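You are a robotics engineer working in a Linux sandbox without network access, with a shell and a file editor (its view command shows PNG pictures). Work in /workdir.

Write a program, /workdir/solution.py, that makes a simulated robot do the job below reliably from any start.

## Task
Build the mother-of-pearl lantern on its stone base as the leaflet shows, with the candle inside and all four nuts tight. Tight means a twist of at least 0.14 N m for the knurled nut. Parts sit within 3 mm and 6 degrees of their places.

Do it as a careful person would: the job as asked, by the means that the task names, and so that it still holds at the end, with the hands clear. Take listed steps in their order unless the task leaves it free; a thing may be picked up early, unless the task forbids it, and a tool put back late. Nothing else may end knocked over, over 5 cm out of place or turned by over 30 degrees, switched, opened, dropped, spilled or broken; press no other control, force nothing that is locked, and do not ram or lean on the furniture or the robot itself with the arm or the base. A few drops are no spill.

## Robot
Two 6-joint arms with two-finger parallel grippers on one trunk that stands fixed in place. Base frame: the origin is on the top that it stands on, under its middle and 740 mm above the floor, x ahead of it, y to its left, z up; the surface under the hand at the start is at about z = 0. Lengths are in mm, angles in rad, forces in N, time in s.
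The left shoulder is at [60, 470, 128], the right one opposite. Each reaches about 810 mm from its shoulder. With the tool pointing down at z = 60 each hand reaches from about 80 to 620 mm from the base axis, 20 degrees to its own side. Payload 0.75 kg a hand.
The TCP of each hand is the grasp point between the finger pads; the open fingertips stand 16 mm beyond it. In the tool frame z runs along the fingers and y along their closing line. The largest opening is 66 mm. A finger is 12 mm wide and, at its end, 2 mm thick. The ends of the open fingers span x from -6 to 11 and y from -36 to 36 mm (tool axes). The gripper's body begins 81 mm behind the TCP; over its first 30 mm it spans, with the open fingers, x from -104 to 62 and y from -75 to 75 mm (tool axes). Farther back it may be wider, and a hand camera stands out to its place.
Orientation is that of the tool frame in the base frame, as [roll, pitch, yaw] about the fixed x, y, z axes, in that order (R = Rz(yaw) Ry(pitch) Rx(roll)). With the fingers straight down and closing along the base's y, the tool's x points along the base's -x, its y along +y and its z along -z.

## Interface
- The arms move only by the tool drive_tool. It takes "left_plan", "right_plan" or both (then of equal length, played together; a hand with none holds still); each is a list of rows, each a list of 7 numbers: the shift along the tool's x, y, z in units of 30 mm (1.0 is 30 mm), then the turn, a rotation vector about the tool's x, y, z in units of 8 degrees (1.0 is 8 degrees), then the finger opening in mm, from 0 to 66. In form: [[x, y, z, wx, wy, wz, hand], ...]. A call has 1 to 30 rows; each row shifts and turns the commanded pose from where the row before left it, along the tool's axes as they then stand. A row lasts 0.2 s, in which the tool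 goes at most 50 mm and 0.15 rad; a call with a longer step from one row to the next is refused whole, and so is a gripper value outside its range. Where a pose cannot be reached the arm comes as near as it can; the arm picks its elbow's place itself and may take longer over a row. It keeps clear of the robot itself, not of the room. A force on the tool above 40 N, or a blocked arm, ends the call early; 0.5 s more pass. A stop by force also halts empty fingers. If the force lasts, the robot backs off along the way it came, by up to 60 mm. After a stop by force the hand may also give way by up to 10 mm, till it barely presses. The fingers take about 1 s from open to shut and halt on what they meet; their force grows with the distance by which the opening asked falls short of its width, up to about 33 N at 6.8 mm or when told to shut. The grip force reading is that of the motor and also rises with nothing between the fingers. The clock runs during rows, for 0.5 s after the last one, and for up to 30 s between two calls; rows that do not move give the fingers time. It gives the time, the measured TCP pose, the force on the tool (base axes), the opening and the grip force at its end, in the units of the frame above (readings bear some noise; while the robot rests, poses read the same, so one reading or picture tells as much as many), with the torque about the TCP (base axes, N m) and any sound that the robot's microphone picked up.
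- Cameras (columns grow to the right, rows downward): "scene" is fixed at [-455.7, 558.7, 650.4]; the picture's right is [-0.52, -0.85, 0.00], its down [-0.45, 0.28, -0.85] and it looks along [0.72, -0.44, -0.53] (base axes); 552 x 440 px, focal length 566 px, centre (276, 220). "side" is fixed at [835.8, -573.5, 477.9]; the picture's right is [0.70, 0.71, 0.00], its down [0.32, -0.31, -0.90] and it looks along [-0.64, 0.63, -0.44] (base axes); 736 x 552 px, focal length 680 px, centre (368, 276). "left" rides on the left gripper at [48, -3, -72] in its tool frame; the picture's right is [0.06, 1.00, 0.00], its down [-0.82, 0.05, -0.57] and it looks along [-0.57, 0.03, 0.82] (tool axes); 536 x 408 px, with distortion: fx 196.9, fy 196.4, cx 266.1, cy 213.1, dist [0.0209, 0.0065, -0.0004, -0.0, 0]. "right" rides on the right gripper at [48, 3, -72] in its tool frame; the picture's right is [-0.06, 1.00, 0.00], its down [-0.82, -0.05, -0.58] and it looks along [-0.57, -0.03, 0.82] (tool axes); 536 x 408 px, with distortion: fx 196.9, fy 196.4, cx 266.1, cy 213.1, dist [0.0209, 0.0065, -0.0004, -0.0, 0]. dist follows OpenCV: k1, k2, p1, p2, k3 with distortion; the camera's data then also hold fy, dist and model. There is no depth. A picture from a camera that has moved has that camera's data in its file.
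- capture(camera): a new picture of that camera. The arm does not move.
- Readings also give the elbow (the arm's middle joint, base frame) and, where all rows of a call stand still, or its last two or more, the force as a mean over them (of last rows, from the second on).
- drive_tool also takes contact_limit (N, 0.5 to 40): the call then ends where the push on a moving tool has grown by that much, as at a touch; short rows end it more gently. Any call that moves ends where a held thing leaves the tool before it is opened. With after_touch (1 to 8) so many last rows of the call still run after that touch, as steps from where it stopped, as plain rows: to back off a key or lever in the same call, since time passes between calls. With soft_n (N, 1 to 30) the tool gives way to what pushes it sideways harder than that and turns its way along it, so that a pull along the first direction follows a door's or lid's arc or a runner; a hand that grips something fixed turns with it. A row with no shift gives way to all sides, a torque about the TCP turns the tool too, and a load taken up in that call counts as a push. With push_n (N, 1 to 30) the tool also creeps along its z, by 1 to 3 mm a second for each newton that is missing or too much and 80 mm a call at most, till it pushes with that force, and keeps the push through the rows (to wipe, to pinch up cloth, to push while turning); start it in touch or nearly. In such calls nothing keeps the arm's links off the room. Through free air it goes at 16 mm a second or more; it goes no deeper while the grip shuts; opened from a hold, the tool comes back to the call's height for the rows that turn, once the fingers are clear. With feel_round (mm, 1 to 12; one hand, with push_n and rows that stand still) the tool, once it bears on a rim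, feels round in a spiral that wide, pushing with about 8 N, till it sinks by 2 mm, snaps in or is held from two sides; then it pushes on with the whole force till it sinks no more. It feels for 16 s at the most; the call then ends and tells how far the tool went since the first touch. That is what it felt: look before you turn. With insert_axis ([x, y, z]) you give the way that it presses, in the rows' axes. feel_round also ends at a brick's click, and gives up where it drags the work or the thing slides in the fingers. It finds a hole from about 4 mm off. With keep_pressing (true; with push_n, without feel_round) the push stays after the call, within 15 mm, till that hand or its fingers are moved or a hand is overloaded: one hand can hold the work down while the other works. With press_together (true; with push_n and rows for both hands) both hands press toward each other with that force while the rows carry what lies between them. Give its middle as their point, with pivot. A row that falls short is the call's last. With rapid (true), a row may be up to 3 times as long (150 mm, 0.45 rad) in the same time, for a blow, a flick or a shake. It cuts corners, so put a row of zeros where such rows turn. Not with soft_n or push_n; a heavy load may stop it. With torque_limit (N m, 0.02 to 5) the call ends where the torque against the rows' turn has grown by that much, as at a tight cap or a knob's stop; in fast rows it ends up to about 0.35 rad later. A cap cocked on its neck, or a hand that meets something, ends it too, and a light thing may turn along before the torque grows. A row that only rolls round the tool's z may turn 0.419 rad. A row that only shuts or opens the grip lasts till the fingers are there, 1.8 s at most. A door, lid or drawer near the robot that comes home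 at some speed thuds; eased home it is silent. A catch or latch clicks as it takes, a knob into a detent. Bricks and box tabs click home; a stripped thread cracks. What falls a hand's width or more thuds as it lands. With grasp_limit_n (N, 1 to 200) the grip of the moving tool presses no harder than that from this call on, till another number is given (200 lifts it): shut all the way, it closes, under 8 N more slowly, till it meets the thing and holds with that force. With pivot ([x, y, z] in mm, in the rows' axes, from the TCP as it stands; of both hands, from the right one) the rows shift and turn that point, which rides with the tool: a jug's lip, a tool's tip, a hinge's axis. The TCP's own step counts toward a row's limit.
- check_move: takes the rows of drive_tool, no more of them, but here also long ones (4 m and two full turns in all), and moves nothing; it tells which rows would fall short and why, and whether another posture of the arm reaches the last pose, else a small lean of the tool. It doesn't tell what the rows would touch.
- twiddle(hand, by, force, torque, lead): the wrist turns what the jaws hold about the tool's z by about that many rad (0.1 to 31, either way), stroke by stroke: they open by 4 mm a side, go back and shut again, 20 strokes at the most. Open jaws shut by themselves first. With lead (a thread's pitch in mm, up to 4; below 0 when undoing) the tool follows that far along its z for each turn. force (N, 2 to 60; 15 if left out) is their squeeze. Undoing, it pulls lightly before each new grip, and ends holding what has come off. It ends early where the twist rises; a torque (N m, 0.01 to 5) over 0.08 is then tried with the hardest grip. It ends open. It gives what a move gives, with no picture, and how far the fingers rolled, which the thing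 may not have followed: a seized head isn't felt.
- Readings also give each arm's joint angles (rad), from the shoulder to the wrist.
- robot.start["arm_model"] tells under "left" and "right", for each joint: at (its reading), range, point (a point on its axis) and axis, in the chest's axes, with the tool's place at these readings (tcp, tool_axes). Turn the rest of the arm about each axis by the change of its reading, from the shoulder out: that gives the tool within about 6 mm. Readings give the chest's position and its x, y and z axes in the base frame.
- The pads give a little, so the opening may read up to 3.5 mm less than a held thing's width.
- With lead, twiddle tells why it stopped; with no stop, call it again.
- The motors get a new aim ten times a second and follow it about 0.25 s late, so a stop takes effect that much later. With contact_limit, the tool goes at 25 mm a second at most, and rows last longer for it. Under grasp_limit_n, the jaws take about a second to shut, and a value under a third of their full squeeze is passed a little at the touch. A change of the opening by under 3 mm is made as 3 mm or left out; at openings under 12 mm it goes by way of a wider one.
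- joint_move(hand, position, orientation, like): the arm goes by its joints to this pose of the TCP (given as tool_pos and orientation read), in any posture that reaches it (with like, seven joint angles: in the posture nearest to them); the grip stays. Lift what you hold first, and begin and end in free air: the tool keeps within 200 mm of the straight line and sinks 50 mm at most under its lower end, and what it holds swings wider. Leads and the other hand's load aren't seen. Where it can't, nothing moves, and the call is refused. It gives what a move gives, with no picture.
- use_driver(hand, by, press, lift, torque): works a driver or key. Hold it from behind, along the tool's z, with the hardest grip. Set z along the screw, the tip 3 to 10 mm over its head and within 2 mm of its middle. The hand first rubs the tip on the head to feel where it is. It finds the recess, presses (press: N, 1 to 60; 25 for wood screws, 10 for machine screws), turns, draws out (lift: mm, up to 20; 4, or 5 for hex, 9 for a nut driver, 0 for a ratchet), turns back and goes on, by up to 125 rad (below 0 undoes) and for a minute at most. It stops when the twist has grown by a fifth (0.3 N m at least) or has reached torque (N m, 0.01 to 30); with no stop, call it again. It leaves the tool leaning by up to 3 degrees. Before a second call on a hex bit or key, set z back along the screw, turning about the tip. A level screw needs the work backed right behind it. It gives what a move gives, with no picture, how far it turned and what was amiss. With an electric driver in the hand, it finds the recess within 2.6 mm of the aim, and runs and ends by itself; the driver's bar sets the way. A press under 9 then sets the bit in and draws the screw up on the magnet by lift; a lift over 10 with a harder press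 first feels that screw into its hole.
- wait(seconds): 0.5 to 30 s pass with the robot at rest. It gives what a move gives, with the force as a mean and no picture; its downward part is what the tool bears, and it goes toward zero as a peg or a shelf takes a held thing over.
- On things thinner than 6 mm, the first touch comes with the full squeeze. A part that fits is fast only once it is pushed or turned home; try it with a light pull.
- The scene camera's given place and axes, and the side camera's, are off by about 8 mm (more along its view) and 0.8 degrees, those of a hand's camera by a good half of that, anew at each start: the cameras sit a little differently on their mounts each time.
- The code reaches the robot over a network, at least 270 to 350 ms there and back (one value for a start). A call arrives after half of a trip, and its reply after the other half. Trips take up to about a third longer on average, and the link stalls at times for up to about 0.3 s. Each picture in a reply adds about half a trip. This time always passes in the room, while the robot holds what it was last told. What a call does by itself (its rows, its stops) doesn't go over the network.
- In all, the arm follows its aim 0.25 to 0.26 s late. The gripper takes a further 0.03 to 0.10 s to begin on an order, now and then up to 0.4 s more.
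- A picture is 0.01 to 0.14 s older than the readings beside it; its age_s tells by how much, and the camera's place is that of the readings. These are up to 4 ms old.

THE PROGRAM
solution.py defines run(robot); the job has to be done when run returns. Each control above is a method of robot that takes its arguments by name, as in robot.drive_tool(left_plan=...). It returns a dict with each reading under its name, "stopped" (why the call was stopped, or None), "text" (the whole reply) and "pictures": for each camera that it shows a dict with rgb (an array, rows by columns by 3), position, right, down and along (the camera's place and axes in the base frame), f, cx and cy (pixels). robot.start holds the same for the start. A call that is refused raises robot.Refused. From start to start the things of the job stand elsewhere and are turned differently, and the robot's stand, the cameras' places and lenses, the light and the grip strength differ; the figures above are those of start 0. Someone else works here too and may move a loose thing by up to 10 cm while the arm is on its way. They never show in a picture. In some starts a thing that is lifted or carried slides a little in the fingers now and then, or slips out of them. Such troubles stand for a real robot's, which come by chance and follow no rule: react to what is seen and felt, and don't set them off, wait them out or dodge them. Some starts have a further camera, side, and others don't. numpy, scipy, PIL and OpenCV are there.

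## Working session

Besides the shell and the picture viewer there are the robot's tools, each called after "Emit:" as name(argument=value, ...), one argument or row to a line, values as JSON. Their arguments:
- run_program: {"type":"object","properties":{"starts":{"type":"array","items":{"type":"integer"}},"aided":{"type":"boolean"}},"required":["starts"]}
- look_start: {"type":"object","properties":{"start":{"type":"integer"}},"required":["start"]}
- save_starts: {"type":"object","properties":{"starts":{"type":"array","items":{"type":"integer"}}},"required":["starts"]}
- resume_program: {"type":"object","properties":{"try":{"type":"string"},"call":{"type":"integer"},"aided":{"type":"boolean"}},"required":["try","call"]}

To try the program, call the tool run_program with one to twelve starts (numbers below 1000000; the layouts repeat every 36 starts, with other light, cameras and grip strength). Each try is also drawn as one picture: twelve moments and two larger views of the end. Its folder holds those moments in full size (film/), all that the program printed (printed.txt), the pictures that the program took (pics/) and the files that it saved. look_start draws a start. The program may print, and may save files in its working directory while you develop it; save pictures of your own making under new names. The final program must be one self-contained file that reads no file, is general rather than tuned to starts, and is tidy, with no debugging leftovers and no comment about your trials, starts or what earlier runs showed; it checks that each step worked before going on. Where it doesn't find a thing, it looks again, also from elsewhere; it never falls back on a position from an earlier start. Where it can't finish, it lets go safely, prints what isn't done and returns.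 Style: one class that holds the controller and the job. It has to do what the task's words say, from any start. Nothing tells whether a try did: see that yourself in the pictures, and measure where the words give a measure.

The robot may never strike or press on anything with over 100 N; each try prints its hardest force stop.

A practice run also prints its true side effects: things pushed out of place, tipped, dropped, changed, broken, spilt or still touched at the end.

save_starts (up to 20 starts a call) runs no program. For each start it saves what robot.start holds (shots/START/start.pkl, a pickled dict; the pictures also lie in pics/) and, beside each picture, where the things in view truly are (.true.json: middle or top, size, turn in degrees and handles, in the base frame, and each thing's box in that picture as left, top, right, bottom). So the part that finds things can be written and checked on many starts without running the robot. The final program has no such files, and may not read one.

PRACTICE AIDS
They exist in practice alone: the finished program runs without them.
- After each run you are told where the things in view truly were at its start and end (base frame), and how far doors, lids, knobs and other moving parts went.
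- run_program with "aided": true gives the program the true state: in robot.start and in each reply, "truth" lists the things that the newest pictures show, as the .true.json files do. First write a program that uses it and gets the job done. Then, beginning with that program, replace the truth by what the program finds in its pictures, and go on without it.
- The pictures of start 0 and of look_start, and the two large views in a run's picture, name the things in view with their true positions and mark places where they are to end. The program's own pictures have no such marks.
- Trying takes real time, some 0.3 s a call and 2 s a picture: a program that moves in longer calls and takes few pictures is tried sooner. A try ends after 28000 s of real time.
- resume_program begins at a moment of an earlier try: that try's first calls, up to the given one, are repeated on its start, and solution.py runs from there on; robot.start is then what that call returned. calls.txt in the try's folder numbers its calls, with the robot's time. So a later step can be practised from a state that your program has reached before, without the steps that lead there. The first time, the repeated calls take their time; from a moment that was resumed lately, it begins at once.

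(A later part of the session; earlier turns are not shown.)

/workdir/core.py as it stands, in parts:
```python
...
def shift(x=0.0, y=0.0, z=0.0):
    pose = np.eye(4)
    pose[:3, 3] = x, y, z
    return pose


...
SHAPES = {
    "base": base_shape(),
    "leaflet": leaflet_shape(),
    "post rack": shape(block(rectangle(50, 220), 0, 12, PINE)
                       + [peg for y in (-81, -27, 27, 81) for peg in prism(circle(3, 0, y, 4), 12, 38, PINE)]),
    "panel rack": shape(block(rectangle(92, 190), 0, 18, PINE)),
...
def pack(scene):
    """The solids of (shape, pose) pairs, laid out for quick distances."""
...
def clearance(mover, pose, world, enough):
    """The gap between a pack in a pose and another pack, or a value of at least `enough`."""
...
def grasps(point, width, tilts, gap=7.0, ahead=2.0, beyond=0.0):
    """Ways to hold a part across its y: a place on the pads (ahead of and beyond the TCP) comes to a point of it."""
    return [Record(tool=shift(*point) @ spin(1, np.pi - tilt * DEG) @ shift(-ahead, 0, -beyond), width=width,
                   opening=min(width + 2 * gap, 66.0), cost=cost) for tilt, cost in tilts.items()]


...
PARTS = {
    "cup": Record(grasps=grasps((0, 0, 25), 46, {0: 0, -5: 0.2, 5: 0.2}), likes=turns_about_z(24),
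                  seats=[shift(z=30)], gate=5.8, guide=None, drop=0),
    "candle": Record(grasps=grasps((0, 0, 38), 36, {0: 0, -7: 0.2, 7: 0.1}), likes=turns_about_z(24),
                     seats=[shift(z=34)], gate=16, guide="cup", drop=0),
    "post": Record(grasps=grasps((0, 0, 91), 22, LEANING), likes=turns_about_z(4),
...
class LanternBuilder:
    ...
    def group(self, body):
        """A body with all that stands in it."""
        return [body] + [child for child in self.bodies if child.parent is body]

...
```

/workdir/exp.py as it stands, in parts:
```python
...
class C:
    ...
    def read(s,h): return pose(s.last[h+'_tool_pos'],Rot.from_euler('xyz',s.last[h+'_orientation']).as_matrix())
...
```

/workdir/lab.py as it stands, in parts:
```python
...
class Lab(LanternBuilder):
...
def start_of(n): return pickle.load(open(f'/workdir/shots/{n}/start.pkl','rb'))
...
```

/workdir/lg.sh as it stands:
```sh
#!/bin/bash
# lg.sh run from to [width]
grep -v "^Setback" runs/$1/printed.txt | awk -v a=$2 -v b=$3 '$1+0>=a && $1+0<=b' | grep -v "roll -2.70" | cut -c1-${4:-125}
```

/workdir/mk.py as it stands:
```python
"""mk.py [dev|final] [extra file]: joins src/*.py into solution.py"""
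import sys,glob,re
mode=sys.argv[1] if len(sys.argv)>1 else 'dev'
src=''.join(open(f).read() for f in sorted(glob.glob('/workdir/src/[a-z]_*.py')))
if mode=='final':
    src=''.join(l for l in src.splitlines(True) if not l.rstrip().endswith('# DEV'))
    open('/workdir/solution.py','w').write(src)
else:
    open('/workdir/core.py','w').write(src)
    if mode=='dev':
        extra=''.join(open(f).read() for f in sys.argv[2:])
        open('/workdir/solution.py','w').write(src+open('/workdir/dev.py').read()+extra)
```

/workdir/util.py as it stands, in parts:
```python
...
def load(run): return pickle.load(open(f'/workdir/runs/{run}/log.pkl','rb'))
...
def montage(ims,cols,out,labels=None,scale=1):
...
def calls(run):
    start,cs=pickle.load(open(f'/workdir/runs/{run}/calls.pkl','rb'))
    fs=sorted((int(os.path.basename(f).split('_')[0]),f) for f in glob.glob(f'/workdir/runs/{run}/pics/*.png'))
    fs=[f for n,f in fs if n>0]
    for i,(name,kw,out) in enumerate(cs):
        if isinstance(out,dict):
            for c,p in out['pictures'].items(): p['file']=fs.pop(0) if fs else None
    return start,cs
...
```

```bash
cd /workdir && ./lg.sh 018_start58 790 1130 150 | grep -v "  nut at\|roll 2.70 -> 2.[67]" | cut -c1-140 | head -120
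```

```text
 794 take miss [-0.4  0.7 -4.1] [ 0.3 -0.2 -0.2] share 0.84
 796 take miss [ 0.2  0.7 -3.4] [ 0.3 -0.2 -0.2] share 0.87
 798 take miss [-1.2  0.5 -2.1] [ 0.2 -0.2 -0.2] share 0.88
 799 gripped 20.5 of 22.0 29.2
 801 held (1.2 0.2 1.8 | 0.1 0.7 0.0) share 0.70
 801 LEAVE nut 3 right tilt 1 [372. -98. 145.] seat 1 q [ 0.88  0.45  1.14 -0.01  1.53  0.09] cost 0.0 drop 0
 807   to 13.5: (-1.0 -0.1 14.6 | -0.3 0.9 -0.1) share 0.56 (-0.2 0.0 0.4 | 0.0 -0.8 -0.0)
 809   to 4.0: (-0.2 0.0 7.5 | -0.4 0.7 -0.2) share 0.53 (-0.0 0.0 0.3 | -0.0 -0.3 0.0)
 813   pulled (3.5 3.5 6.4 | -0.2 -1.0 50.5)
 816   to 16.5: (3.2 0.6 17.3 | 0.3 -0.2 0.0) share 0.46 (-0.1 0.1 -1.0 | 0.0 -0.3 0.0)
 818   to 13.5: (1.2 -0.6 14.6 | -0.2 -0.2 0.1) share 0.50 (0.3 -0.0 -0.5 | -0.0 0.2 -0.0)
 820   to 13.5: (-1.0 0.3 12.8 | 0.0 -0.0 0.1) share 0.50 (0.1 -0.0 -0.1 | -0.1 0.2 -0.0)
 822   to 4.0: (-0.9 0.2 8.8 | -0.5 0.4 -0.2) share 0.49 (0.1 -0.0 -0.2 | -0.3 0.1 -0.0)
 824   wiggle 4.0: (-0.6 0.2 4.5 | -0.2 1.6 -0.2) share 0.59 (0.5 -0.1 -0.6 | -0.3 -1.4 0.0)
 828   pulled (-1.9 1.6 9.6 | -1.3 0.8 50.3)
 831   to 16.5: (-0.2 1.0 19.4 | -0.3 1.5 -0.1) share 0.62 (0.4 0.0 -0.4 | -0.3 -1.1 0.0)
 833   to 13.5: (1.1 0.1 14.3 | 0.0 0.2 -0.0) share 0.58 (-0.0 -0.0 0.1 | 0.0 -0.3 -0.0)
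 835   to 4.0: (4.8 -0.3 2.0 | -0.1 8.2 -0.4) share 0.49 (8.8 -0.0 -5.8 | -0.0 -7.9 -0.4)
 839   pulled (0.7 5.3 8.3 | -4.8 7.4 50.1)
 842   to 16.5: (4.8 -1.9 9.1 | -0.6 6.0 0.6) share 0.49 (9.9 -0.1 -8.0 | -0.2 -5.5 -0.2)
 842 TROUBLE the nut does not go in
 842 LEAVE nut 3 right tilt 7 [180.  20.   0.] seat None q [ 1.34  0.51  1.51 -0.    0.99  0.02] cost 0.0 drop 0
 847   to 5.0: (3.3 1.3 2.2 | 0.2 -1.4 0.2) share 0.68 (0.2 0.0 -1.0 | 0.1 1.0 -0.0)
 849   to -1.5: (2.1 1.1 -2.4 | 0.3 -1.7 0.2) share 0.66 (0.2 -0.1 -1.3 | 0.1 1.4 0.0)
 852 left (-2.2 0.7 0.0 | 0.0 0.0 -0.0) share 0.56
 852 TAKE nut 3 right tilt 0 [182.  21.   0.] seat None q [ 1.34  0.64  1.31 -0.01  1.18 -0.07] cost 0.0 drop 0
 856 discover nut 3 [185.  26.   0.] worth 0.65 [1.0]
 856 TROUBLE the nut was not where it had been
 856 TAKE nut 3 right tilt 0 [185.  25.   0.] seat None q [ 1.34  0.65  1.29 -0.01  1.19  0.03] cost 0.0 drop 0
 861 take miss [-2.5  0.8 -4.1] [ 0.  -0.5 -0.1] share 0.91
 863 take miss [-1.5  0.6 -1.6] [ 0.1 -0.3 -0.1] share 0.92
 864 gripped 20.5 of 22.0 29.6
 866 held (-1.2 0.1 -1.3 | 0.1 -1.3 -0.0) share 0.72
 866 LEAVE nut 3 right tilt -1 [ 371. -102.  145.] seat 1 q [ 0.88  0.45  1.14 -0.01  1.55  0.12] cost 0.9 drop 0
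 872   to 13.5: (-0.5 -1.1 15.0 | -0.1 0.2 0.3) share 0.59 (-0.1 -0.0 0.2 | -0.1 -0.2 -0.0)
 874   to 13.5: (-0.5 -0.6 13.0 | -0.0 1.0 0.5) share 0.60 (-0.3 -0.0 0.5 | -0.1 -1.1 -0.0)
 876   to 4.0: (0.6 0.6 7.1 | 0.1 0.4 0.2) share 0.61 (0.5 -0.0 -0.0 | -0.1 -0.4 0.0)
 880   pulled (2.6 2.0 5.5 | -0.2 -0.6 52.4)
 883 left (1.0 0.2 7.5 | 0.4 0.4 153.7) share 0.73
 933   roll 2.70 -> -2.002 20.5 [1.3, 2.6, 3.4] twist -0.19 STOP
 935   roll -1.98 -> -1.993 20.5 [5.5, 5.8, 3.8] twist 0.16 
 936   roll -1.95 -> -1.969 20.5 [-1.6, -2.2, -0.3] twist 0.21 
 937   roll -1.93 -> -1.944 20.5 [-1.5, -2.2, -0.7] twist 0.22 
 938   roll -1.90 -> -1.920 20.5 [-7.8, -10.4, -1.8] twist 0.22 
 939   roll -1.88 -> -1.894 20.5 [-6.6, -9.6, -1.1] twist 0.21 
 940   roll -1.85 -> -1.873 20.5 [-0.4, -2.9, -0.8] twist 0.26 
 941   roll -1.83 -> -1.848 20.5 [2.3, 1.8, 2.1] twist 0.26 
 942   roll -1.80 -> -1.824 20.5 [-0.8, -0.6, -0.4] twist 0.25 
 943   roll -1.78 -> -1.805 20.5 [-1.6, -1.8, -0.5] twist 0.28 
 946   tight at 1.6 base (324.3 -62.8 0.0 | 0.0 0.0 -5.8)
 947 TAKE nut 4 right tilt 0 [ 79. 103.   0.] seat None q [ 1.55  0.92  0.78 -0.01  1.43  0.12] cost 0.0 drop 0
 952 take miss [ 0.2  0.1 -1.1] [-0.2  0.1 -0.2] share 1.05
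 953 gripped 20.5 of 22.0 29.2
 955 held (-0.6 -0.1 0.8 | -0.1 0.2 0.0) share 0.88
 955 LEAVE nut 4 right tilt 0 [285. -15. 145.] seat 3 q [ 1.12  0.54  0.98 -0.01  1.59 -0.09] cost 0.2 drop 0
 960   to 13.5: (0.0 -0.2 12.5 | 0.1 0.1 0.6) share 0.60 (-0.1 -0.0 0.2 | -0.0 -0.3 0.0)
 962   to 4.0: (0.3 0.1 6.2 | -0.2 -0.2 0.1) share 0.62 (-0.2 0.0 0.0 | -0.1 0.5 -0.0)
 966   pulled (-0.6 0.5 4.7 | 0.3 -0.9 51.7)
 969 left (-0.1 0.1 6.0 | 0.1 -0.0 135.2) share 0.86
 985   roll 2.70 -> -2.227 0.0 [4.1, 7.0, 3.9] twist -0.04 STOP
 987   roll -2.20 -> -2.203 0.0 [6.2, 12.5, 6.5] twist -0.03 
 988   roll -2.18 -> -2.178 0.0 [-6.7, -13.5, -8.5] twist 0.01 
 989   roll -2.15 -> -2.159 0.0 [6.5, 12.9, 6.3] twist 0.03 
 990   roll -2.13 -> -2.133 0.0 [-0.7, -2.3, -4.1] twist 0.03 
 991   roll -2.10 -> -2.105 0.0 [3.0, 5.7, 2.0] twist 0.02 
 992   roll -2.08 -> -2.079 0.0 [-1.5, -2.5, -3.0] twist 0.04 
 993   roll -2.05 -> -2.054 0.0 [3.0, 5.2, 1.6] twist 0.06 
 994   roll -2.03 -> -2.028 0.0 [-6.3, -14.2, -8.5] twist 0.04 
 995   roll -2.00 -> -2.002 0.0 [-5.8, -14.8, -8.2] twist 0.05 
 996   roll -1.98 -> -1.977 0.0 [3.8, 8.6, 4.4] twist 0.07 
 997   roll -1.95 -> -1.953 0.0 [2.7, 3.9, 1.8] twist 0.01 
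 998   roll -1.93 -> -1.925 0.0 [0.6, 0.1, -1.2] twist 0.05 
 999   roll -1.90 -> -1.902 0.0 [1.3, 0.6, -1.0] twist 0.04 
1000   roll -1.88 -> -1.876 0.0 [0.8, 0.2, -1.3] twist 0.02 
1046   roll 2.70 -> -2.443 20.5 [6.2, 12.8, 7.4] twist -0.13 STOP
1048   roll -2.42 -> -2.433 20.5 [2.4, 5.9, 2.0] twist 0.17 
1049   roll -2.39 -> -2.409 20.5 [3.0, 4.7, 1.0] twist 0.18 
1050   roll -2.37 -> -2.382 20.5 [1.7, 0.9, -0.5] twist 0.21 
1051   roll -2.34 -> -2.356 20.5 [0.8, 0.6, 0.3] twist 0.22 
1052   roll -2.32 -> -2.330 20.5 [0.8, 0.5, -0.4] twist 0.19 
1053   roll -2.29 -> -2.306 20.5 [1.2, 0.3, 0.5] twist 0.24 
1054   roll -2.27 -> -2.286 20.5 [5.4, 10.8, 6.2] twist 0.26 
1055   roll -2.24 -> -2.264 20.5 [-10.9, -20.2, -8.8] twist 0.24 
1056   roll -2.22 -> -2.234 20.8 [1.7, 1.5, -0.1] twist 0.26 
1057   roll -2.19 -> -2.213 20.8 [4.0, 7.9, 4.2] twist 0.26 
1058   roll -2.17 -> -2.190 20.8 [1.5, 0.4, 0.4] twist 0.30 
1061   tight at 0.7 base (325.4 -64.9 0.0 | 0.0 0.0 -7.0)
1062 TAKE nut 1 right tilt 0 [ 228. -204.    0.] seat None q [ 1.02  0.1   2.2  -0.01  0.83  0.5 ] cost 0.0 drop 0
1068 take miss [-0.9 -0.4 -1.3] [-0.  -0.2  0.4] share 0.99
1069 gripped 20.5 of 22.0 29.3
1071 held (0.9 -0.1 0.3 | 0.0 0.5 -0.0) share 0.80
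1071 LEAVE nut 1 right tilt 0 [374. -27. 145.] seat 2 q [ 0.97  0.69  0.72 -0.01  1.67  0.04] cost 1.5 drop 0
1077   to 13.5: (-1.2 -0.6 12.3 | -0.1 0.2 -0.3) share 0.56 (0.0 -0.0 -0.1 | -0.0 -0.5 -0.0)
1079   to 13.5: (-2.5 0.1 12.3 | -0.1 0.7 -0.3) share 0.56 (0.0 -0.0 -0.0 | 0.1 -0.3 -0.0)
1081   to 13.5: (-1.7 -0.0 15.0 | -0.0 0.8 -0.2) share 0.54 (-0.2 0.0 0.3 | 0.1 -0.4 -0.0)
1083   to 4.0: (-0.5 0.0 6.9 | -0.1 -0.5 -0.2) share 0.46 (-0.3 0.1 0.1 | 0.1 0.9 0.0)
1085 STOP stopped in row 5 (right hand): the force on the tool passed its limit at 40 N (the readings are from after the stop); the commande
1087 TROUBLE the right arm was stopped: stopped in row 5 (right hand): the force on the tool passed its limit at 40 N (the readings are from
1088 STOP stopped in row 5 (right hand): the force on the tool passed its limit at 40 N (the readings are from after the stop); the commande
1090 TROUBLE the right arm was stopped: stopped in row 5 (right hand): the force on the tool passed its limit at 40 N (the readings are from
1090 LEAVE nut 1 right tilt -0 [375. -27. 145.] seat 2 q [ 0.96  0.71  0.68 -0.    1.69 -0.22] cost 1.9 drop 0
1092 STOP stopped in row 4 (right hand): the force on the tool passed its limit at 40 N (the readings are from after the stop); the commande
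1094 TROUBLE the right arm was stopped: stopped in row 4 (right hand): the force on the tool passed its limit at 40 N (the readings are from
1094 LEAVE nut 1 right tilt -0 [375. -27. 145.] seat 2 q [ 0.96  0.71  0.68 -0.    1.69 -0.22] cost 1.9 drop 0
1096 STOP stopped in row 3 (right hand): the force on the tool passed its limit at 40 N (the readings are from after the stop); the commande
1098 TROUBLE the right arm was stopped: stopped in row 3 (right hand): the force on the tool passed its limit at 40 N (the readings are from
1098 LEAVE nut 1 right tilt -0 [375. -27. 145.] seat 2 q [ 0.96  0.71  0.68 -0.    1.69 -0.22] cost 1.9 drop 0
1100 STOP stopped in row 3 (right hand): the force on the tool passed its limit at 40 N (the readings are from after the stop); the commande
1102 TROUBLE the right arm was stopped: stopped in row 3 (right hand): the force on the tool passed its limit at 40 N (the readings are from
1102 LEAVE nut 1 right tilt -0 [375. -27. 145.] seat 2 q [ 0.96  0.71  0.68 -0.    1.69 -0.22] cost 1.9 drop 0
1104 STOP stopped in row 8 (right hand): the held thing left the tool; the commanded pose is now the measured one [368. -40. 216.]
1106 TROUBLE the nut slipped out of the fingers
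1115 discover nut 1 [444.  95.   0.] worth 0.26 [0.5, 0.02, 0.03]
```

```bash
cd /workdir && cat > tmp/pulls.py <<'E'
import sys; sys.path[:0]=['/workdir']
from lab import *
import re
for run in sorted(glob.glob('/workdir/runs/%s_*'%sys.argv[1])):
    start,cs=pickle.load(open(run+'/calls.pkl','rb')); L=open(run+'/printed.txt').read().splitlines(); out=[]
    for i,l in enumerate(L):
        if 'pulled' in l:
            n=int(l.split()[0]); pre=[x for x in L[:i] if '  to ' in x or 'wiggle' in x][-1]
            side='right' if 'right_plan' in cs[n-1][1] else 'left'
            z=[cs[k][2][side+'_tool_pos'][2] for k in (n-5,n-4,n-3,n-1)]; f=[cs[k][2][side+'_ft_force'][2] for k in (n-4,n-3,n-1)]
            p=[float(x) for x in re.findall(r'-?\d+\.\d',l.split('pulled')[1])[:3]]; q=[float(x) for x in re.findall(r'-?\d+\.\d',pre.split(':')[1])[:3]]
            print(run[-2:],n,side[0],'pre %.1f'%q[2],'lat %.1f'%np.hypot(*p[:2]),'z %.1f'%p[2],'read dz roll %.1f pull %.1f relax %.1f'%tuple(np.diff(z)),'F',f,'elbow %.2f'%cs[n-1][2][side+'_joint angles'][3], 'OK' if 'left' in L[i+1] else 'NO')
E
python tmp/pulls.py 018
```

```text
Traceback (most recent call last):
  File "/workdir/tmp/pulls.py", line 10, in <module>
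    z=[cs[k][2][side+'_tool_pos'][2] for k in (n-5,n-4,n-3,n-1)]; f=[cs[k][2][side+'_ft_force'][2] for k in (n-4,n-3,n-1)]
       ~~~~~~~~^^^^^^^^^^^^^^^^^^
KeyError: 'right_tool_pos'
```

```bash
cd /workdir && sed -i 's/for k in (n-5,n-4,n-3,n-1)/for k in (m,n-4,n-3,n-1)/; s/^            z=\[/            m=max(k for k in range(n-4) if cs[k][0]=="drive_tool" and side+"_plan" in cs[k][1])\n            z=[/' tmp/pulls.py && python tmp/pulls.py 018
```

```text
36 695 r pre 6.3 lat 0.9 z 4.7 read dz roll -1.1 pull 0.1 relax 0.0 F [10.8, -14.6, -7.7] elbow 1.12 OK
36 879 l pre 6.6 lat 0.5 z 5.6 read dz roll -0.9 pull 0.1 relax 0.0 F [5.5, -14.4, -7.4] elbow 1.14 OK
36 1034 r pre 7.0 lat 1.7 z 6.0 read dz roll -0.6 pull 0.2 relax -0.1 F [5.5, -15.9, 7.9] elbow 0.79 OK
36 1158 l pre 6.3 lat 0.5 z 5.8 read dz roll -0.9 pull 0.2 relax -0.1 F [8.0, -16.3, 2.6] elbow 0.69 OK
40 928 r pre 6.7 lat 1.4 z 5.2 read dz roll -1.0 pull 2.0 relax -1.3 F [2.7, -18.6, -1.8] elbow 1.27 OK
40 1012 r pre 6.3 lat 0.2 z 6.0 read dz roll -0.8 pull 2.8 relax -0.1 F [9.6, -23.0, -4.1] elbow 1.56 OK
40 1100 r pre 5.8 lat 0.2 z 4.8 read dz roll -0.9 pull 0.2 relax 0.0 F [-5.8, -13.3, -6.4] elbow 1.21 OK
40 1191 r pre 6.7 lat 0.4 z 5.0 read dz roll -0.5 pull 0.2 relax -0.1 F [-6.5, -10.6, 10.9] elbow 0.91 OK
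41 719 r pre 6.8 lat 0.6 z 7.8 read dz roll -0.8 pull 2.5 relax 0.2 F [-10.6, -21.0, 9.2] elbow 1.14 OK
41 1015 r pre 7.1 lat 1.8 z 4.8 read dz roll -1.2 pull 0.1 relax 0.0 F [13.3, -9.0, 5.9] elbow 0.74 OK
41 1259 l pre 5.9 lat 0.7 z 5.4 read dz roll -0.5 pull 0.0 relax -0.1 F [-2.2, -14.7, -4.0] elbow 0.78 OK
41 1353 r pre 7.4 lat 4.1 z 13.7 read dz roll 0.8 pull 2.3 relax 3.7 F [10.0, -9.4, -3.1] elbow 0.69 NO
41 1368 r pre 7.5 lat 3.1 z 11.7 read dz roll -0.2 pull 4.6 relax 0.0 F [9.7, -8.8, 5.1] elbow 0.64 NO
41 1385 r pre 6.7 lat 2.7 z 3.8 read dz roll -2.9 pull 0.0 relax 0.0 F [15.7, -13.1, -3.2] elbow 0.60 OK
42 717 r pre 7.0 lat 2.2 z 5.2 read dz roll -1.2 pull 1.1 relax -1.0 F [12.7, -19.2, 1.7] elbow 1.28 OK
42 808 r pre 6.5 lat 1.0 z 5.2 read dz roll -1.1 pull 1.1 relax -0.2 F [14.8, -23.3, 0.5] elbow 1.51 OK
42 901 l pre 5.8 lat 0.9 z 4.7 read dz roll -0.5 pull 0.2 relax 0.0 F [-9.2, -14.4, -7.2] elbow 0.91 OK
42 997 r pre 6.9 lat 1.3 z 5.9 read dz roll -0.4 pull -0.3 relax -0.1 F [-12.9, -19.6, -4.1] elbow 0.72 OK
44 689 r pre 6.7 lat 0.6 z 5.7 read dz roll -0.9 pull 0.1 relax 0.0 F [14.9, -9.7, -8.2] elbow 1.10 OK
44 794 r pre 7.4 lat 2.6 z 5.2 read dz roll -1.0 pull 0.3 relax -0.2 F [16.5, -17.2, 8.0] elbow 0.67 OK
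44 876 r pre 7.8 lat 1.8 z 13.0 read dz roll -0.3 pull 3.6 relax 2.7 F [2.7, -10.8, 1.7] elbow 0.67 NO
44 889 r pre 8.0 lat 1.8 z 8.0 read dz roll -0.6 pull 1.0 relax 0.2 F [3.9, -15.8, -1.1] elbow 0.74 OK
44 1004 l pre 6.3 lat 1.6 z 5.7 read dz roll 0.1 pull 0.3 relax -0.1 F [0.9, -12.8, -7.0] elbow 0.67 OK
45 718 l pre 7.0 lat 3.0 z 4.5 read dz roll -0.4 pull -0.2 relax -0.1 F [1.5, -10.8, 7.1] elbow 0.78 OK
45 806 r pre 6.5 lat 2.8 z 7.2 read dz roll -0.4 pull 3.2 relax -0.3 F [-1.7, -24.0, -3.9] elbow 1.11 OK
45 914 r pre 5.8 lat 1.4 z 5.3 read dz roll -0.9 pull 3.5 relax -0.4 F [11.7, -24.3, -2.8] elbow 1.39 OK
45 1006 r pre 7.0 lat 1.9 z 6.7 read dz roll 0.2 pull 0.1 relax 0.0 F [9.7, -15.3, -14.8] elbow 0.71 OK
47 742 r pre 6.2 lat 1.8 z 5.5 read dz roll -0.7 pull 0.1 relax 0.1 F [6.9, -13.6, 9.0] elbow 1.05 OK
47 923 r pre 6.8 lat 1.5 z 6.6 read dz roll -1.0 pull 2.1 relax -0.7 F [12.6, -22.1, -2.8] elbow 1.30 OK
47 1018 r pre 6.6 lat 0.5 z 5.8 read dz roll -0.2 pull -0.2 relax 0.0 F [-3.0, -15.0, -13.6] elbow 0.79 OK
47 1112 r pre 8.4 lat 3.5 z 14.9 read dz roll 0.0 pull 7.1 relax 0.6 F [1.4, -8.9, -3.4] elbow 1.51 NO
47 1125 r pre 8.0 lat 4.3 z 12.7 read dz roll 0.0 pull 5.0 relax 0.9 F [1.6, -9.2, 2.7] elbow 1.54 NO
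47 1136 r pre 5.4 lat 0.7 z 4.9 read dz roll -1.4 pull 2.0 relax 0.1 F [9.2, -19.7, -3.4] elbow 1.55 OK
48 609 l pre 6.6 lat 1.4 z 5.9 read dz roll -0.7 pull 1.4 relax -0.1 F [14.2, -23.1, -2.5] elbow 1.59 OK
48 710 l pre 6.6 lat 1.6 z 5.9 read dz roll -1.1 pull 1.6 relax -0.2 F [8.5, -19.7, -7.2] elbow 1.37 OK
48 825 l pre 6.5 lat 1.3 z 5.2 read dz roll -0.4 pull -0.1 relax -0.2 F [-3.8, -15.5, 6.8] elbow 1.00 OK
48 934 l pre 7.0 lat 1.4 z 5.1 read dz roll -1.0 pull 2.2 relax -1.5 F [10.9, -18.8, -6.5] elbow 1.27 OK
51 555 r pre 6.7 lat 0.8 z 5.3 read dz roll -0.8 pull 0.1 relax 0.0 F [10.3, -13.0, -3.7] elbow 1.11 OK
51 673 r pre 6.6 lat 0.5 z 5.6 read dz roll -0.2 pull 0.0 relax 0.0 F [-7.9, -14.7, -6.4] elbow 0.74 OK
51 762 r pre 7.5 lat 2.1 z 3.3 read dz roll -4.0 pull 0.1 relax 0.0 F [-7.8, -14.1, 6.9] elbow 0.65 OK
51 870 l pre 6.0 lat 2.1 z 5.5 read dz roll -0.6 pull 0.1 relax -0.1 F [3.7, -17.0, 12.4] elbow 0.70 OK
58 701 r pre 6.4 lat 0.6 z 5.5 read dz roll -1.1 pull 1.8 relax -0.8 F [8.2, -22.0, -3.2] elbow 1.40 OK
58 813 r pre 7.5 lat 4.9 z 6.4 read dz roll -0.4 pull 4.0 relax -3.0 F [0.9, -20.6, -1.9] elbow 1.11 NO
58 828 r pre 4.5 lat 2.5 z 9.6 read dz roll -0.2 pull 6.4 relax 0.5 F [-1.4, -8.9, 0.7] elbow 1.08 NO
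58 839 r pre 2.0 lat 5.3 z 8.3 read dz roll 0.2 pull 7.5 relax 0.3 F [0.8, -9.4, -0.7] elbow 1.04 NO
58 880 r pre 7.1 lat 3.3 z 5.5 read dz roll -0.4 pull 0.6 relax -0.5 F [-4.6, -24.0, -1.0] elbow 1.18 OK
58 966 r pre 6.2 lat 0.8 z 4.7 read dz roll -0.3 pull -0.1 relax 0.0 F [-3.3, -15.1, 10.6] elbow 0.95 OK
```

```bash
cd /workdir && ./lg.sh 018_start41 176 200 150; ./lg.sh 018_start49 200 216 150; ls runs/018_start49 | grep "^o03[89]\|^o020" | tr '\n' ' '; ls runs/018_start41 | grep "^o01[78]" | tr '\n' ' '; python - <<'E'
import sys; sys.path[:0]=['/workdir']
from util import *
ims=[cv2.imread('/workdir/runs/018_start%d/o%04d.jpg'%a) for a in ((41,183),(49,206),(49,396))]
print([i is None for i in ims])
E
```

```text
 176   to -2.0: (-1.1 0.7 0.2 | 0.1 1.2 -0.3) share 0.45 (-0.1 -0.0 0.2 | -0.2 -1.3 0.2)
 180 left (-0.1 0.4 -0.1 | 0.2 0.1 -0.0) share 0.48
 180 TAKE post 2 left tilt 24 [159. 218.  12.] seat None q [-1.44 -0.37  2.45  0.47  0.8  -1.12] cost 0.2 drop 0
 183 discover post rack 1 [145. 195.   0.] worth 0.52 [0.49]
 183 TROUBLE the post rack was not where it had been
 183 TAKE post 2 left tilt 24 [159. 218.  12.] seat None q [-1.43 -0.37  2.45  0.47  0.8  -1.13] cost 0.2 drop 0
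 186 discover post rack 1 [145. 195.   0.] worth 0.54 [0.5]
 186 TROUBLE the post rack was not where it had been
 186 TAKE post 2 left tilt 24 [159. 218.  12.] seat None q [-1.43 -0.37  2.45  0.47  0.8  -1.12] cost 0.2 drop 0
 189 discover post rack 1 [145. 194.   0.] worth 0.57 [0.5]
 189 TROUBLE the post rack was not where it had been
 189 TAKE post 2 left tilt 24 [159. 218.  12.] seat None q [-1.43 -0.37  2.45  0.47  0.8  -1.13] cost 0.2 drop 0
 194 take miss [ 0.8 -0.3 -0.3] [-0.2  0.4 -0.3] share 0.54
 195 gripped 21.3 of 22.0 21.3
 197 held (-1.1 0.1 -1.0 | -0.2 -0.4 -0.1) share 0.52
 197 LEAVE post 2 left tilt 24 [285. -46.  31.] seat 0 q [-1.12  0.5   1.28 -0.17  0.99  0.5 ] cost 0.2 drop 0
 200 left (-0.1 0.0 -0.1 | 0.0 0.1 0.0) share 0.57
 200 TAKE post 3 left tilt 24 [263. 291.  12.] seat None q [-0.95 -0.36  2.44  0.45  0.87 -1.11] cost 0.2 drop 0
 206 discover post rack 1 [260. 264.   0.] worth 0.26 [0.6]
 206 TROUBLE the post rack was not where it had been
 206 TAKE post 3 left tilt 24 [263. 291.  12.] seat None q [-0.95 -0.36  2.44  0.44  0.87 -1.1 ] cost 0.2 drop 0
 215 discover post rack 1 [262. 266.   0.] worth 0.41 [0.49, 0.53]
 215 TROUBLE the post rack was not where it had been
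 215 TAKE post 3 left tilt 24 [263. 292.  12.] seat None q [-0.95 -0.36  2.43  0.44  0.87 -1.1 ] cost 0.2 drop 0
o0200.jpg o0203.jpg o0206.jpg o0209.jpg o0380.jpg o0382.jpg o0383.jpg o0385.jpg o0386.jpg o0389.jpg o0390.jpg o0395.jpg o0398.jpg o0171.jpg o0173.jpg o0176.jpg o0180.jpg o0183.jpg o0186.jpg o0189.jpg [False, False, True][ WARN:0@0.021] global loadsave.cpp:275 findDecoder imread_('/workdir/runs/018_start49/o0396.jpg'): can't open/read file: check file path/integrity
```

```bash
cd /workdir && python - <<'E'
import sys; sys.path[:0]=['/workdir']
from util import *
k=((41,183),(49,203),(49,209),(49,395))
ims=[cv2.imread('/workdir/runs/018_start%d/o%04d.jpg'%a) for a in k]
montage(ims,2,'/workdir/tmp/a.jpg',k,0.7)
E
```

```text
(no output)
```

View /workdir/tmp/a.jpg

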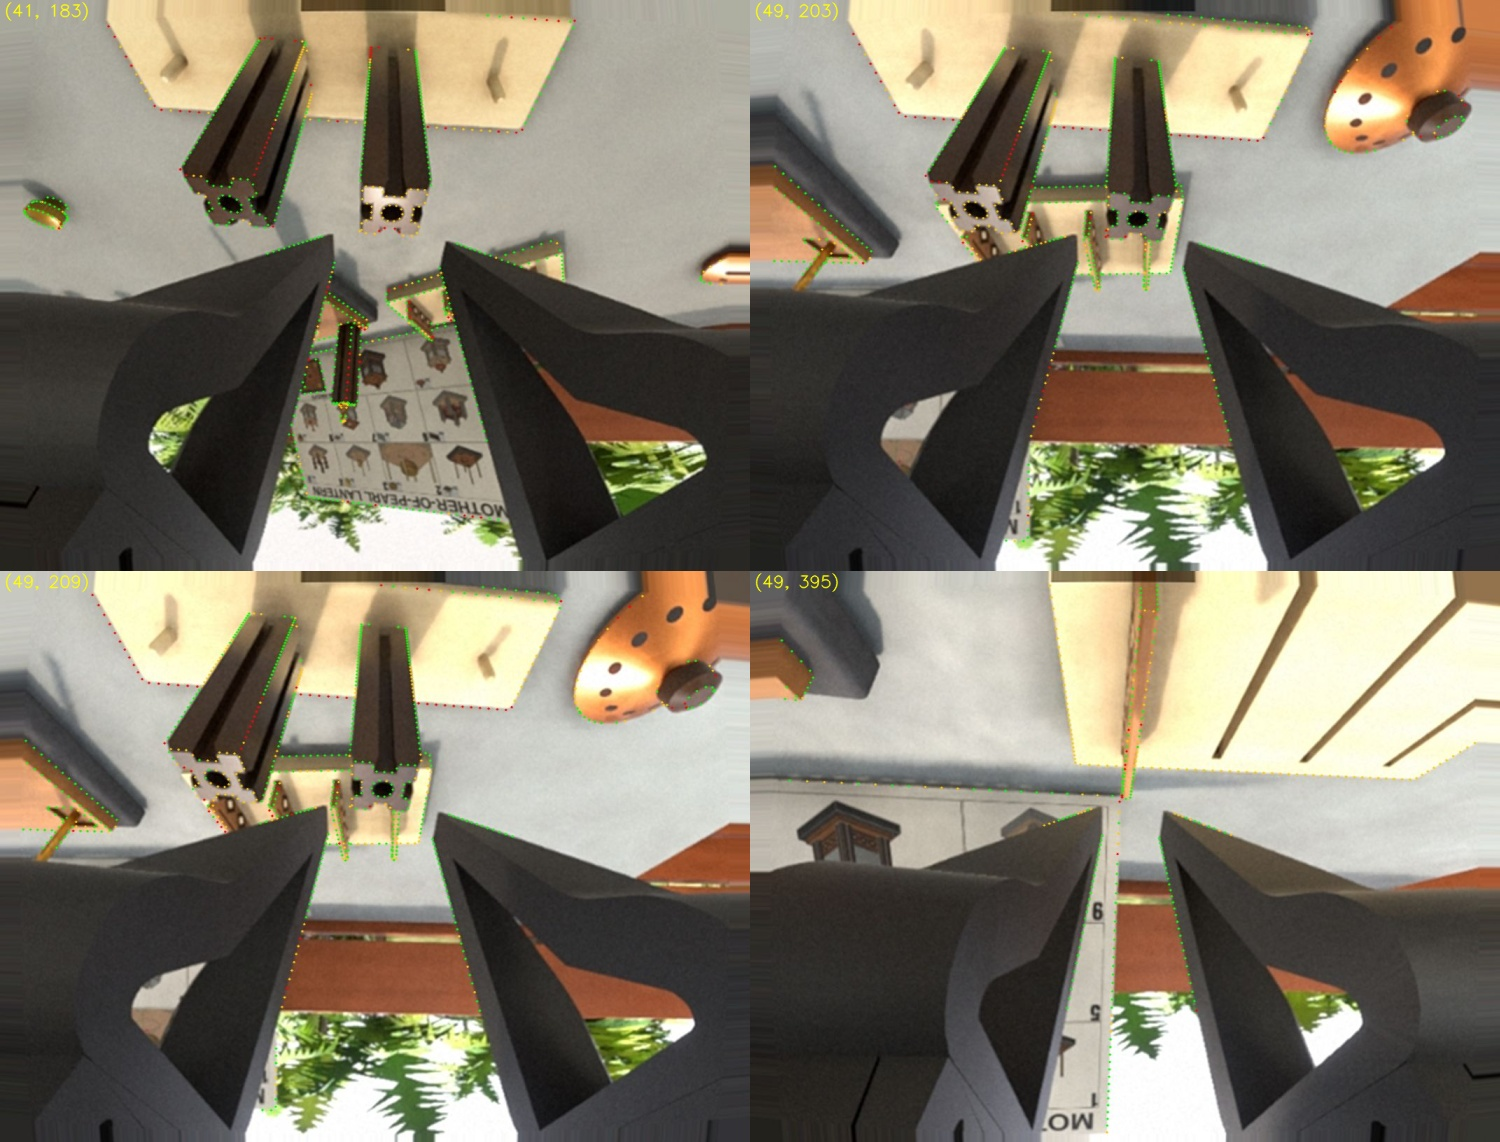

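```bash
cd /workdir && cat > tmp/twists.py <<'E'
import sys; sys.path[:0]=['/workdir']
import re,glob,numpy as np
for run in sorted(glob.glob('/workdir/runs/%s_*'%sys.argv[1])):
    L=open(run+'/printed.txt').read().splitlines(); grip=[float(l.split()[-1]) for l in L if 'gripped' in l]
    free=[];back=[];seqs=[];cur=None
    for l in L:
        m=re.search(r'roll (\S+) -> (\S+) (\S+) .* twist (\S+) ?(STOP)?',l)
        if not m: continue
        a,b,o,t=map(float,m.groups()[:4])
        if m.group(5): cur=[]; seqs.append(cur)
        elif a==2.7 and cur is None: free.append(t)
        elif a==-2.7: back.append(t); cur=None
        elif cur is not None: cur.append(t)
    print(run[-2:],'grip %.0f'%np.median(grip),'free %.3f+-%.3f back %.3f+-%.3f'%(np.mean(free or [0]),np.std(free or [0]),np.mean(back or [0]),np.std(back or [0])),'|',' '.join('%.2f(%d)'%(np.mean(s[-5:] if len(s)==14 else s[-3:]),len(s)) for s in seqs if s))
E
python tmp/twists.py 018; ./lg.sh 018_start41 770 1010 150 | grep "STOP\|nut at\|tight" | cut -c1-130 | head -50
```

```text
36 grip 21 free 0.050+-0.023 back -0.011+-0.024 | 0.16(14) 0.19(14) 0.19(14) 0.28(3) 0.16(14) 0.27(3) 0.23(14) 0.16(14) 0.19(14) 0.20(14)
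39 grip 33 free 0.000+-0.000 back 0.000+-0.000 | 
40 grip 33 free 0.054+-0.025 back -0.024+-0.025 | 0.27(9) 0.27(5) 0.26(6) 0.27(4)
41 grip 21 free 0.044+-0.030 back -0.021+-0.018 | 0.17(14) 0.20(14) 0.19(14) 0.18(14) 0.17(14) 0.16(14) 0.18(14) 0.17(14) 0.17(14) 0.27(10) 0.16(14) 0.19(14) 0.16(14) 0.19(14) 0.15(14) 0.16(14) 0.21(14) 0.27(4) 0.17(14) 0.21(14)
42 grip 25 free 0.053+-0.027 back -0.011+-0.020 | 0.22(14) 0.27(7) 0.23(14) 0.04(14) 0.26(4)
44 grip 33 free 0.054+-0.028 back -0.028+-0.019 | 0.27(6) 0.26(5) 0.26(6) 0.28(6)
45 grip 32 free 0.050+-0.025 back -0.016+-0.015 | 0.28(4) 0.26(9) 0.27(3) 0.28(5)
47 grip 25 free 0.042+-0.029 back -0.018+-0.020 | 0.16(14) 0.19(14) 0.19(14) 0.18(14) 0.29(12) 0.20(14) 0.27(6) 0.18(14) 0.17(14) 0.22(14)
48 grip 33 free 0.053+-0.031 back -0.009+-0.022 | 0.26(5) 0.28(9) 0.27(6) 0.27(7)
49 grip 33 free 0.000+-0.000 back 0.000+-0.000 | 
51 grip 33 free 0.043+-0.022 back -0.021+-0.022 | 0.26(5) 0.28(6) 0.27(5) 0.27(5)
58 grip 29 free 0.045+-0.024 back -0.008+-0.014 | 0.28(5) 0.26(9) 0.04(14) 0.27(11)
 775   nut at 0.9 share 0.65 [ 0.7 -1.  -2. ] base (324.8 -4.2 0.0 | 0.0 0.0 1.2)
 778   roll 2.70 -> -2.251 20.8 [0.9, 1.5, 2.7] twist -0.16 STOP
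 796   nut at 0.6 share 0.85 [ 1.1 -0.4 -2.9] base (324.4 -4.7 0.0 | 0.0 0.0 1.6)
 799   roll 2.70 -> -2.665 20.7 [0.6, 2.0, 2.1] twist -0.11 STOP
 817   nut at 0.4 share 0.99 [ 2.5  0.3 -3.7] base (324.2 -5.0 0.0 | 0.0 0.0 1.9)
 819   nut at 0.6 share 0.98 [ 0.5 -1.1 -0.6] base (324.1 -5.2 0.0 | 0.0 0.0 2.1)
 822   roll 2.70 -> -2.686 20.9 [0.9, 2.9, 2.3] twist -0.18 STOP
 840   nut at 0.5 share 0.98 [ 1.3 -0.1  0.2] base (324.1 -5.3 0.0 | 0.0 0.0 2.3)
 843   roll 2.70 -> -2.644 20.8 [1.7, 2.9, 1.8] twist -0.16 STOP
 861   nut at 0.6 share 0.97 [ 2.6 -0.1 -0.2] base (324.1 -5.4 0.0 | 0.0 0.0 2.4)
 863   nut at 0.6 share 0.94 [-0.3 -0.6 -0.2] base (324.0 -5.4 0.0 | 0.0 0.0 2.5)
 866   roll 2.70 -> -2.648 20.8 [1.5, 2.4, 2.3] twist -0.20 STOP
 884   nut at 0.6 share 0.95 [ 1.5 -0.1  0.3] base (324.0 -5.5 0.0 | 0.0 0.0 2.5)
 887   roll 2.70 -> -2.618 20.8 [0.8, 1.4, 2.6] twist -0.24 STOP
 905 TROUBLE a nut does not come tight
 909   nut at 0.5 share 0.93 [  0.3   0.9 -25. ] base (323.8 -5.4 0.0 | 0.0 0.0 2.6)
 911   nut at 0.5 share 0.96 [0.9 0.4 2.8] base (323.8 -5.5 0.0 | 0.0 0.0 2.6)
 913   nut at 0.6 share 0.93 [-0.1  1.5  0.1] base (323.8 -5.6 0.0 | 0.0 0.0 2.6)
 916   roll 2.70 -> -2.546 20.8 [1.5, 3.3, 3.4] twist -0.21 STOP
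 934   nut at 0.5 share 0.99 [ 1.  -0.3 -1.1] base (323.7 -5.6 0.0 | 0.0 0.0 2.7)
 937   roll 2.70 -> -2.538 20.8 [2.0, 3.4, 3.0] twist -0.18 STOP
 955   nut at 0.4 share 0.95 [ 1.6  0.1 -1.7] base (323.7 -5.7 0.0 | 0.0 0.0 2.7)
 958   roll 2.70 -> -2.522 20.8 [0.5, 3.3, 2.8] twist -0.21 STOP
 976   nut at 0.4 share 0.96 [ 2.7  0.3 -2. ] base (323.7 -5.6 0.0 | 0.0 0.0 2.7)
 978   nut at 0.5 share 0.94 [-0.4  0.8  2.2] base (323.7 -5.6 0.0 | 0.0 0.0 2.7)
 981   roll 2.70 -> -2.658 20.6 [0.2, 2.7, 2.0] twist -0.19 STOP
 995   tight at 0.5 base (323.6 -5.7 0.0 | 0.0 0.0 2.7)
```

```bash
cd /workdir && cat > tmp/twists2.py <<'E'
import sys; sys.path[:0]=['/workdir']
import re,glob,numpy as np,pickle
for run in sys.argv[1:]:
    L=open('/workdir/runs/'+run+'/printed.txt').read().splitlines(); start,cs=pickle.load(open('/workdir/runs/'+run+'/calls.pkl','rb'))
    cur=None
    for l in L:
        if 'nut at' in l: miss=re.search(r'\[(.*?)\]',l).group(1)
        m=re.search(r'(\d+)   roll (\S+) -> (\S+) (\S+) .* twist (\S+) ?(STOP)?',l)
        if not m: continue
        n,a,b,o,t=map(float,m.groups()[:5]); n=int(n)
        if m.group(6): cur=[]; head='%s %d [%s] at %.2f'%(run[-2:],n,miss,b)
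        elif a==-2.7:
            if cur: print(head,side[0],'o %.1f F %.0f'%(oo,ff),'lag %.3f'%lag,' '.join('%2.0f'%(100*x) for x in cur))
            cur=None
        elif cur is not None:
            cur.append(t); side='right' if 'right_plan' in cs[n-1][1] else 'left'; oo=o; ff=cs[n-1][2][side+'_finger_force']; lag=a-b
E
python tmp/twists2.py 018_start36 018_start41 018_start47 018_start42 018_start44
```

```text
36 762 [ 0.8 -1.3 -2.4] at -2.18 r o 20.9 F 21 lag 0.014 22 18 22 17 17 20 19 23 18 21 15 17 15 13
36 783 [ 1.   0.6 -3.5] at -2.62 r o 20.9 F 21 lag 0.016 25 26 20 20 18 24 18 18 15 17 15 19 18 25
36 810 [-0.9 -1.3 -1.2] at -2.55 r o 20.9 F 21 lag 0.017 22 18 19 14 17 15 14 14 17 18 14 20 23 20
36 839 [-1.7 -1.  -0.3] at -2.58 r o 20.9 F 21 lag 0.024 27 26 30
36 972 [ 0.8  0.3 -1.9] at -2.08 l o 20.9 F 21 lag 0.017 21 21 25 19 20 18 19 15 17 13 14 16 18 17
36 997 [1.5 0.5 1. ] at -2.64 l o 20.9 F 20 lag 0.017 28 25 29
36 1089 [ 1.3 -0.2  0.2] at -2.40 r o 20.9 F 21 lag 0.023 23 21 16 15 20 20 17 17 21 24 22 23 23 24
36 1263 [ 0.8  2.7 -0.5] at -2.21 l o 20.9 F 21 lag 0.020 19 18 22 19 19 20 21 18 16 13 17 17 17 18
36 1284 [ 0.7  0.7 -3.7] at -2.66 l o 20.6 F 21 lag 0.011 16 12 13 16 11 13  9 18 19 16 19 19 19 21
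36 1313 [-0.3  2.2 -0.2] at -2.68 l o 20.9 F 21 lag 0.014 14 22 22 23 15 13 16 15 21 19 20 21 22 20
41 778 [ 0.7 -1.  -2. ] at -2.25 r o 20.8 F 21 lag 0.011 18 19 17 24 22 20 20 18 21 17 19 15 18 14
41 799 [ 1.1 -0.4 -2.9] at -2.67 r o 20.8 F 21 lag 0.027 20 24 17 18 14 21 13 18 18 17 22 19 19 22
41 822 [ 0.5 -1.1 -0.6] at -2.69 r o 20.8 F 21 lag 0.024 27 26 23 23 23 19 19 14 20 16 18 20 21 22
41 843 [ 1.3 -0.1  0.2] at -2.64 r o 20.8 F 21 lag 0.023 18 25 25 20 22 22 21 16 18 19 13 22 18 20
41 866 [-0.3 -0.6 -0.2] at -2.65 r o 20.8 F 21 lag 0.018 22 23 26 22 23 19 26 20 21 17 17 16 18 18
41 887 [ 1.5 -0.1  0.3] at -2.62 r o 20.8 F 20 lag 0.018 20 23 24 25 25 25 21 20 19 18 16 16 16 16
41 916 [-0.1  1.5  0.1] at -2.55 r o 20.8 F 21 lag 0.020 24 24 25 20 19 18 20 18 17 16 13 19 22 18
41 937 [ 1.  -0.3 -1.1] at -2.54 r o 20.8 F 22 lag 0.016 22 20 26 21 23 19 20 17 18 16 17 17 18 17
41 958 [ 1.6  0.1 -1.7] at -2.52 r o 20.8 F 21 lag 0.022 20 20 25 21 23 19 19 20 16 14 13 16 21 23
41 981 [-0.4  0.8  2.2] at -2.66 r o 20.8 F 21 lag 0.018 14 14 15 17 21 20 23 26 27 28
41 1078 [ 0.2 -0.2 -1.5] at -2.46 r o 20.8 F 21 lag 0.021 22 17 23 22 21 24 21 21 16 16 15 17 15 19
41 1099 [ 0.3 -0.1 -3. ] at -2.66 r o 20.8 F 21 lag 0.025 18 25 15 18 14 19 15 18 18 18 20 20 18 19
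41 1120 [ 0.9 -0.2 -1.7] at -2.63 r o 20.8 F 21 lag 0.017 17 21 20 21 17 16 18 18 15 13 14 15 20 20
41 1141 [ 1.1 -0.4 -0.6] at -2.63 r o 20.8 F 21 lag 0.022 24 26 23 27 23 21 18 20 22 19 21 16 19 19
41 1162 [1. 0. 2.] at -2.55 r o 20.8 F 21 lag 0.020 21 26 17 21 17 19 16 13 17  9 11 17 19 20
41 1185 [-0.9 -0.4  1.2] at -2.54 r o 20.8 F 21 lag 0.025 14 21 18 23 22 22 18 16 13 11 10 17 18 22
41 1214 [-0.8  0.4  1. ] at -2.54 r o 20.8 F 21 lag 0.018 20 23 18 25 25 24 23 21 19 16 20 21 23 26
41 1322 [1.2 0.6 0.4] at -2.22 l o 20.8 F 21 lag 0.018 23 29 25 27
41 1449 [1.2 0.9 1.2] at -2.34 l o 20.8 F 22 lag 0.014 20 19 22 24 25 26 22 20 19 17 19 21 13 16
41 1478 [0.7 0.4 2.8] at -2.52 l o 20.8 F 21 lag 0.024 17 22 23 23 18 17 19 18 20 20 16 22 23 22
47 795 [-0.3  0.3 -1.5] at -2.37 l o 20.7 F 25 lag 0.023 21 22 25 26 23 23 25 20 20 21 15 14 15 17
47 816 [-0.3 -0.6 -1.9] at -2.54 l o 20.7 F 25 lag 0.018 20 24 24 23 16 18 16 13 13 15 15 21 20 24
47 837 [-0.2 -0.3 -2.8] at -2.54 l o 20.7 F 25 lag 0.009 20 25 23 21 24 20 18 19 14 14 17 19 21 22
47 858 [-0.6 -1.5 -3.4] at -2.49 l o 20.7 F 25 lag 0.019 24 24 26 25 22 19 19 18 16 15 16 21 18 20
47 881 [-0.7 -0.3  0.8] at -2.67 l o 20.7 F 25 lag 0.016 22 18 21 14 16 22 28 25 23 26 27 33
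47 978 [0.3 0.3 1.8] at -2.26 r o 20.7 F 25 lag 0.017 19 19 19 23 19 22 25 19 23 23 21 17 16 23
47 1077 [-0.5  1.5  0.2] at -2.25 r o 20.7 F 25 lag 0.021 23 23 22 28 27 26
47 1191 [ 0.3 -0.1 -0.9] at -2.34 r o 20.7 F 25 lag 0.021 23 19 24 26 23 24 20 23 16 19 20 18 14 20
47 1212 [ 0.7  0.8 -1.9] at -2.60 r o 20.7 F 25 lag 0.012 19 20 20 26 17 24 24 19 16 24 17 12 16 16
47 1233 [ 0.8  0.  -2.9] at -2.66 r o 20.7 F 25 lag 0.015 15 11 19 14 19 22 24 27 18 26 21 20 20 21
42 770 [ 1.2  0.2 -1.1] at -2.37 r o 20.7 F 24 lag 0.025 19 25 24 22 22 19 16 18 18 19 20 21 23 27
42 863 [ 0.2 -0.3  0.6] at -2.45 r o 20.7 F 25 lag 0.023 22 25 19 23 26 29 27
42 954 [ 0.2  0.6 -1.6] at -2.47 l o 20.7 F 25 lag 0.022 17 18 22 24 20 17 19 19 16 19 20 25 25 24
42 1016 [ 1.8 -0.8 -2.8] at -0.06 r o 20.7 F 25 lag 0.002  3  2  3  3  3  6  6  6  3  5  3  4  4  5
42 1074 [-1.4 -0.4 -0.1] at 0.19 r o 20.5 F 25 lag 0.022 24 26 25 27
44 754 [-0.3  1.6  0.6] at -2.39 r o 20.5 F 33 lag 0.021 22 22 25 25 27 28
44 845 [-0.5 -0.3 -3.4] at -2.28 r o 20.5 F 33 lag 0.020 23 24 25 26 27
44 947 [-0.2  1.2 -2.7] at -2.37 l o 20.5 F 33 lag 0.024 15 19 25 25 27 27
44 1059 [ 1.1  1.1 -2.4] at -2.50 l o 20.5 F 33 lag 0.015 20 18 23 27 26 31
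```

```bash
cd /workdir && cp -r src tmp/src_018 && python mk.py core && cat > tmp/off.py <<'E'
import sys; sys.path[:0]=['/workdir']
from lab import *
L=Lab(start_of(0)); arm=L.arms['left']
world=pack([(SHAPES['base'],shift())]+[(SHAPES['post'],s) for s in PARTS['post'].seats]+[(SHAPES['candle'],shift(z=34)),(SHAPES['cup'],shift(z=30))])
hand=L.hand(arm,14)
for name,seat,zs in (('seat',PARTS['panel'].seats[0],(42,46)),('stop',PARTS['pane'].seats[0],(42,))):
  for z in zs:
    print(name,z,'x:',list(range(-24,25,4)))
    for tilt in (-12,-6,0,6,12,18,24,36,48):
        row=[]
        for x in range(-24,25,4):
            g=grasps((x,0,z),4,{tilt:0},8)[0]
            ok=[d for d in range(0,62,2) if min(clearance(hand,shift(z=zz)@seat@g.tool,world,8) for zz in np.arange(d,110,8))>3.5][:1]
            row.append('%3d'%ok[0] if ok else '  -')
        print('%4d'%tilt,' '.join(row))
E
timeout 550 python tmp/off.py
```

```text
seat 42 x: [-24, -20, -16, -12, -8, -4, 0, 4, 8, 12, 16, 20, 24]
 -12   -  24  20  12  24  26  32  36  42  48  54  60   -
  -6   -  52  24  22  14  18  24  30  36  44  52  60   -
   0   -  56  38  26  24  18  12  20  26  36  48  58   -
   6   -  58  46  34  30  26  22  16  18  26  42  56   -
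  12   -  60  50  42  34  32  28  24  22  22  26  54   -
  18   -  60  54  46  40  34  34  30  28  26  28  40   -
  24   -   -  56  50  46  40  38  36  34  32  32   -   -
  36   -   -  60  56  52  50  46  46  44  44  42   -   -
  48   -   -   -  60  58  56  54  54  54  54   -   -   -
seat 46 x: [-24, -20, -16, -12, -8, -4, 0, 4, 8, 12, 16, 20, 24]
 -12   -  20  16   8  20  22  28  32  38  44  50  56   -
  -6   -  48  20  18  10  14  20  26  32  40  48  56   -
   0   -  52  34  22  20  14   8  16  22  32  44  54   -
   6   -  54  42  30  26  22  18  12  14  22  38  52   -
  12   -  56  46  38  30  28  24  20  18  18  22  50   -
  18   -  56  50  42  36  30  30  26  24  22  24  36   -
  24   -  58  52  46  42  36  34  32  30  28  28   -   -
  36   -  60  56  52  48  46  42  42  40  40  38   -   -
  48   -   -  58  56  54  52  50  50  50  50   -   -   -
stop 42 x: [-24, -20, -16, -12, -8, -4, 0, 4, 8, 12, 16, 20, 24]
 -12  36   0   0   0   0   0   0   0   2   8  14  20  26
  -6  36  12   0   0   0   0   0   0   0   4  12  20  28
   0  34  16   0   0   0   0   0   0   0   0   8  18  30
   6  30  18   6   0   0   0   0   0   0   0   2  16  32
  12  28  20  10   2   0   0   0   0   0   0   0  14  36
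  18  28  20  14   6   0   0   0   0   0   0   0   0  36
  24  26  22  16  10   6   0   0   0   0   0   0  34  36
  36  26  24  20  16  12  10   6   6   4   4   2  32  36
  48  28  26  22  20  18  16  14  14  14  14  28  32  36
```

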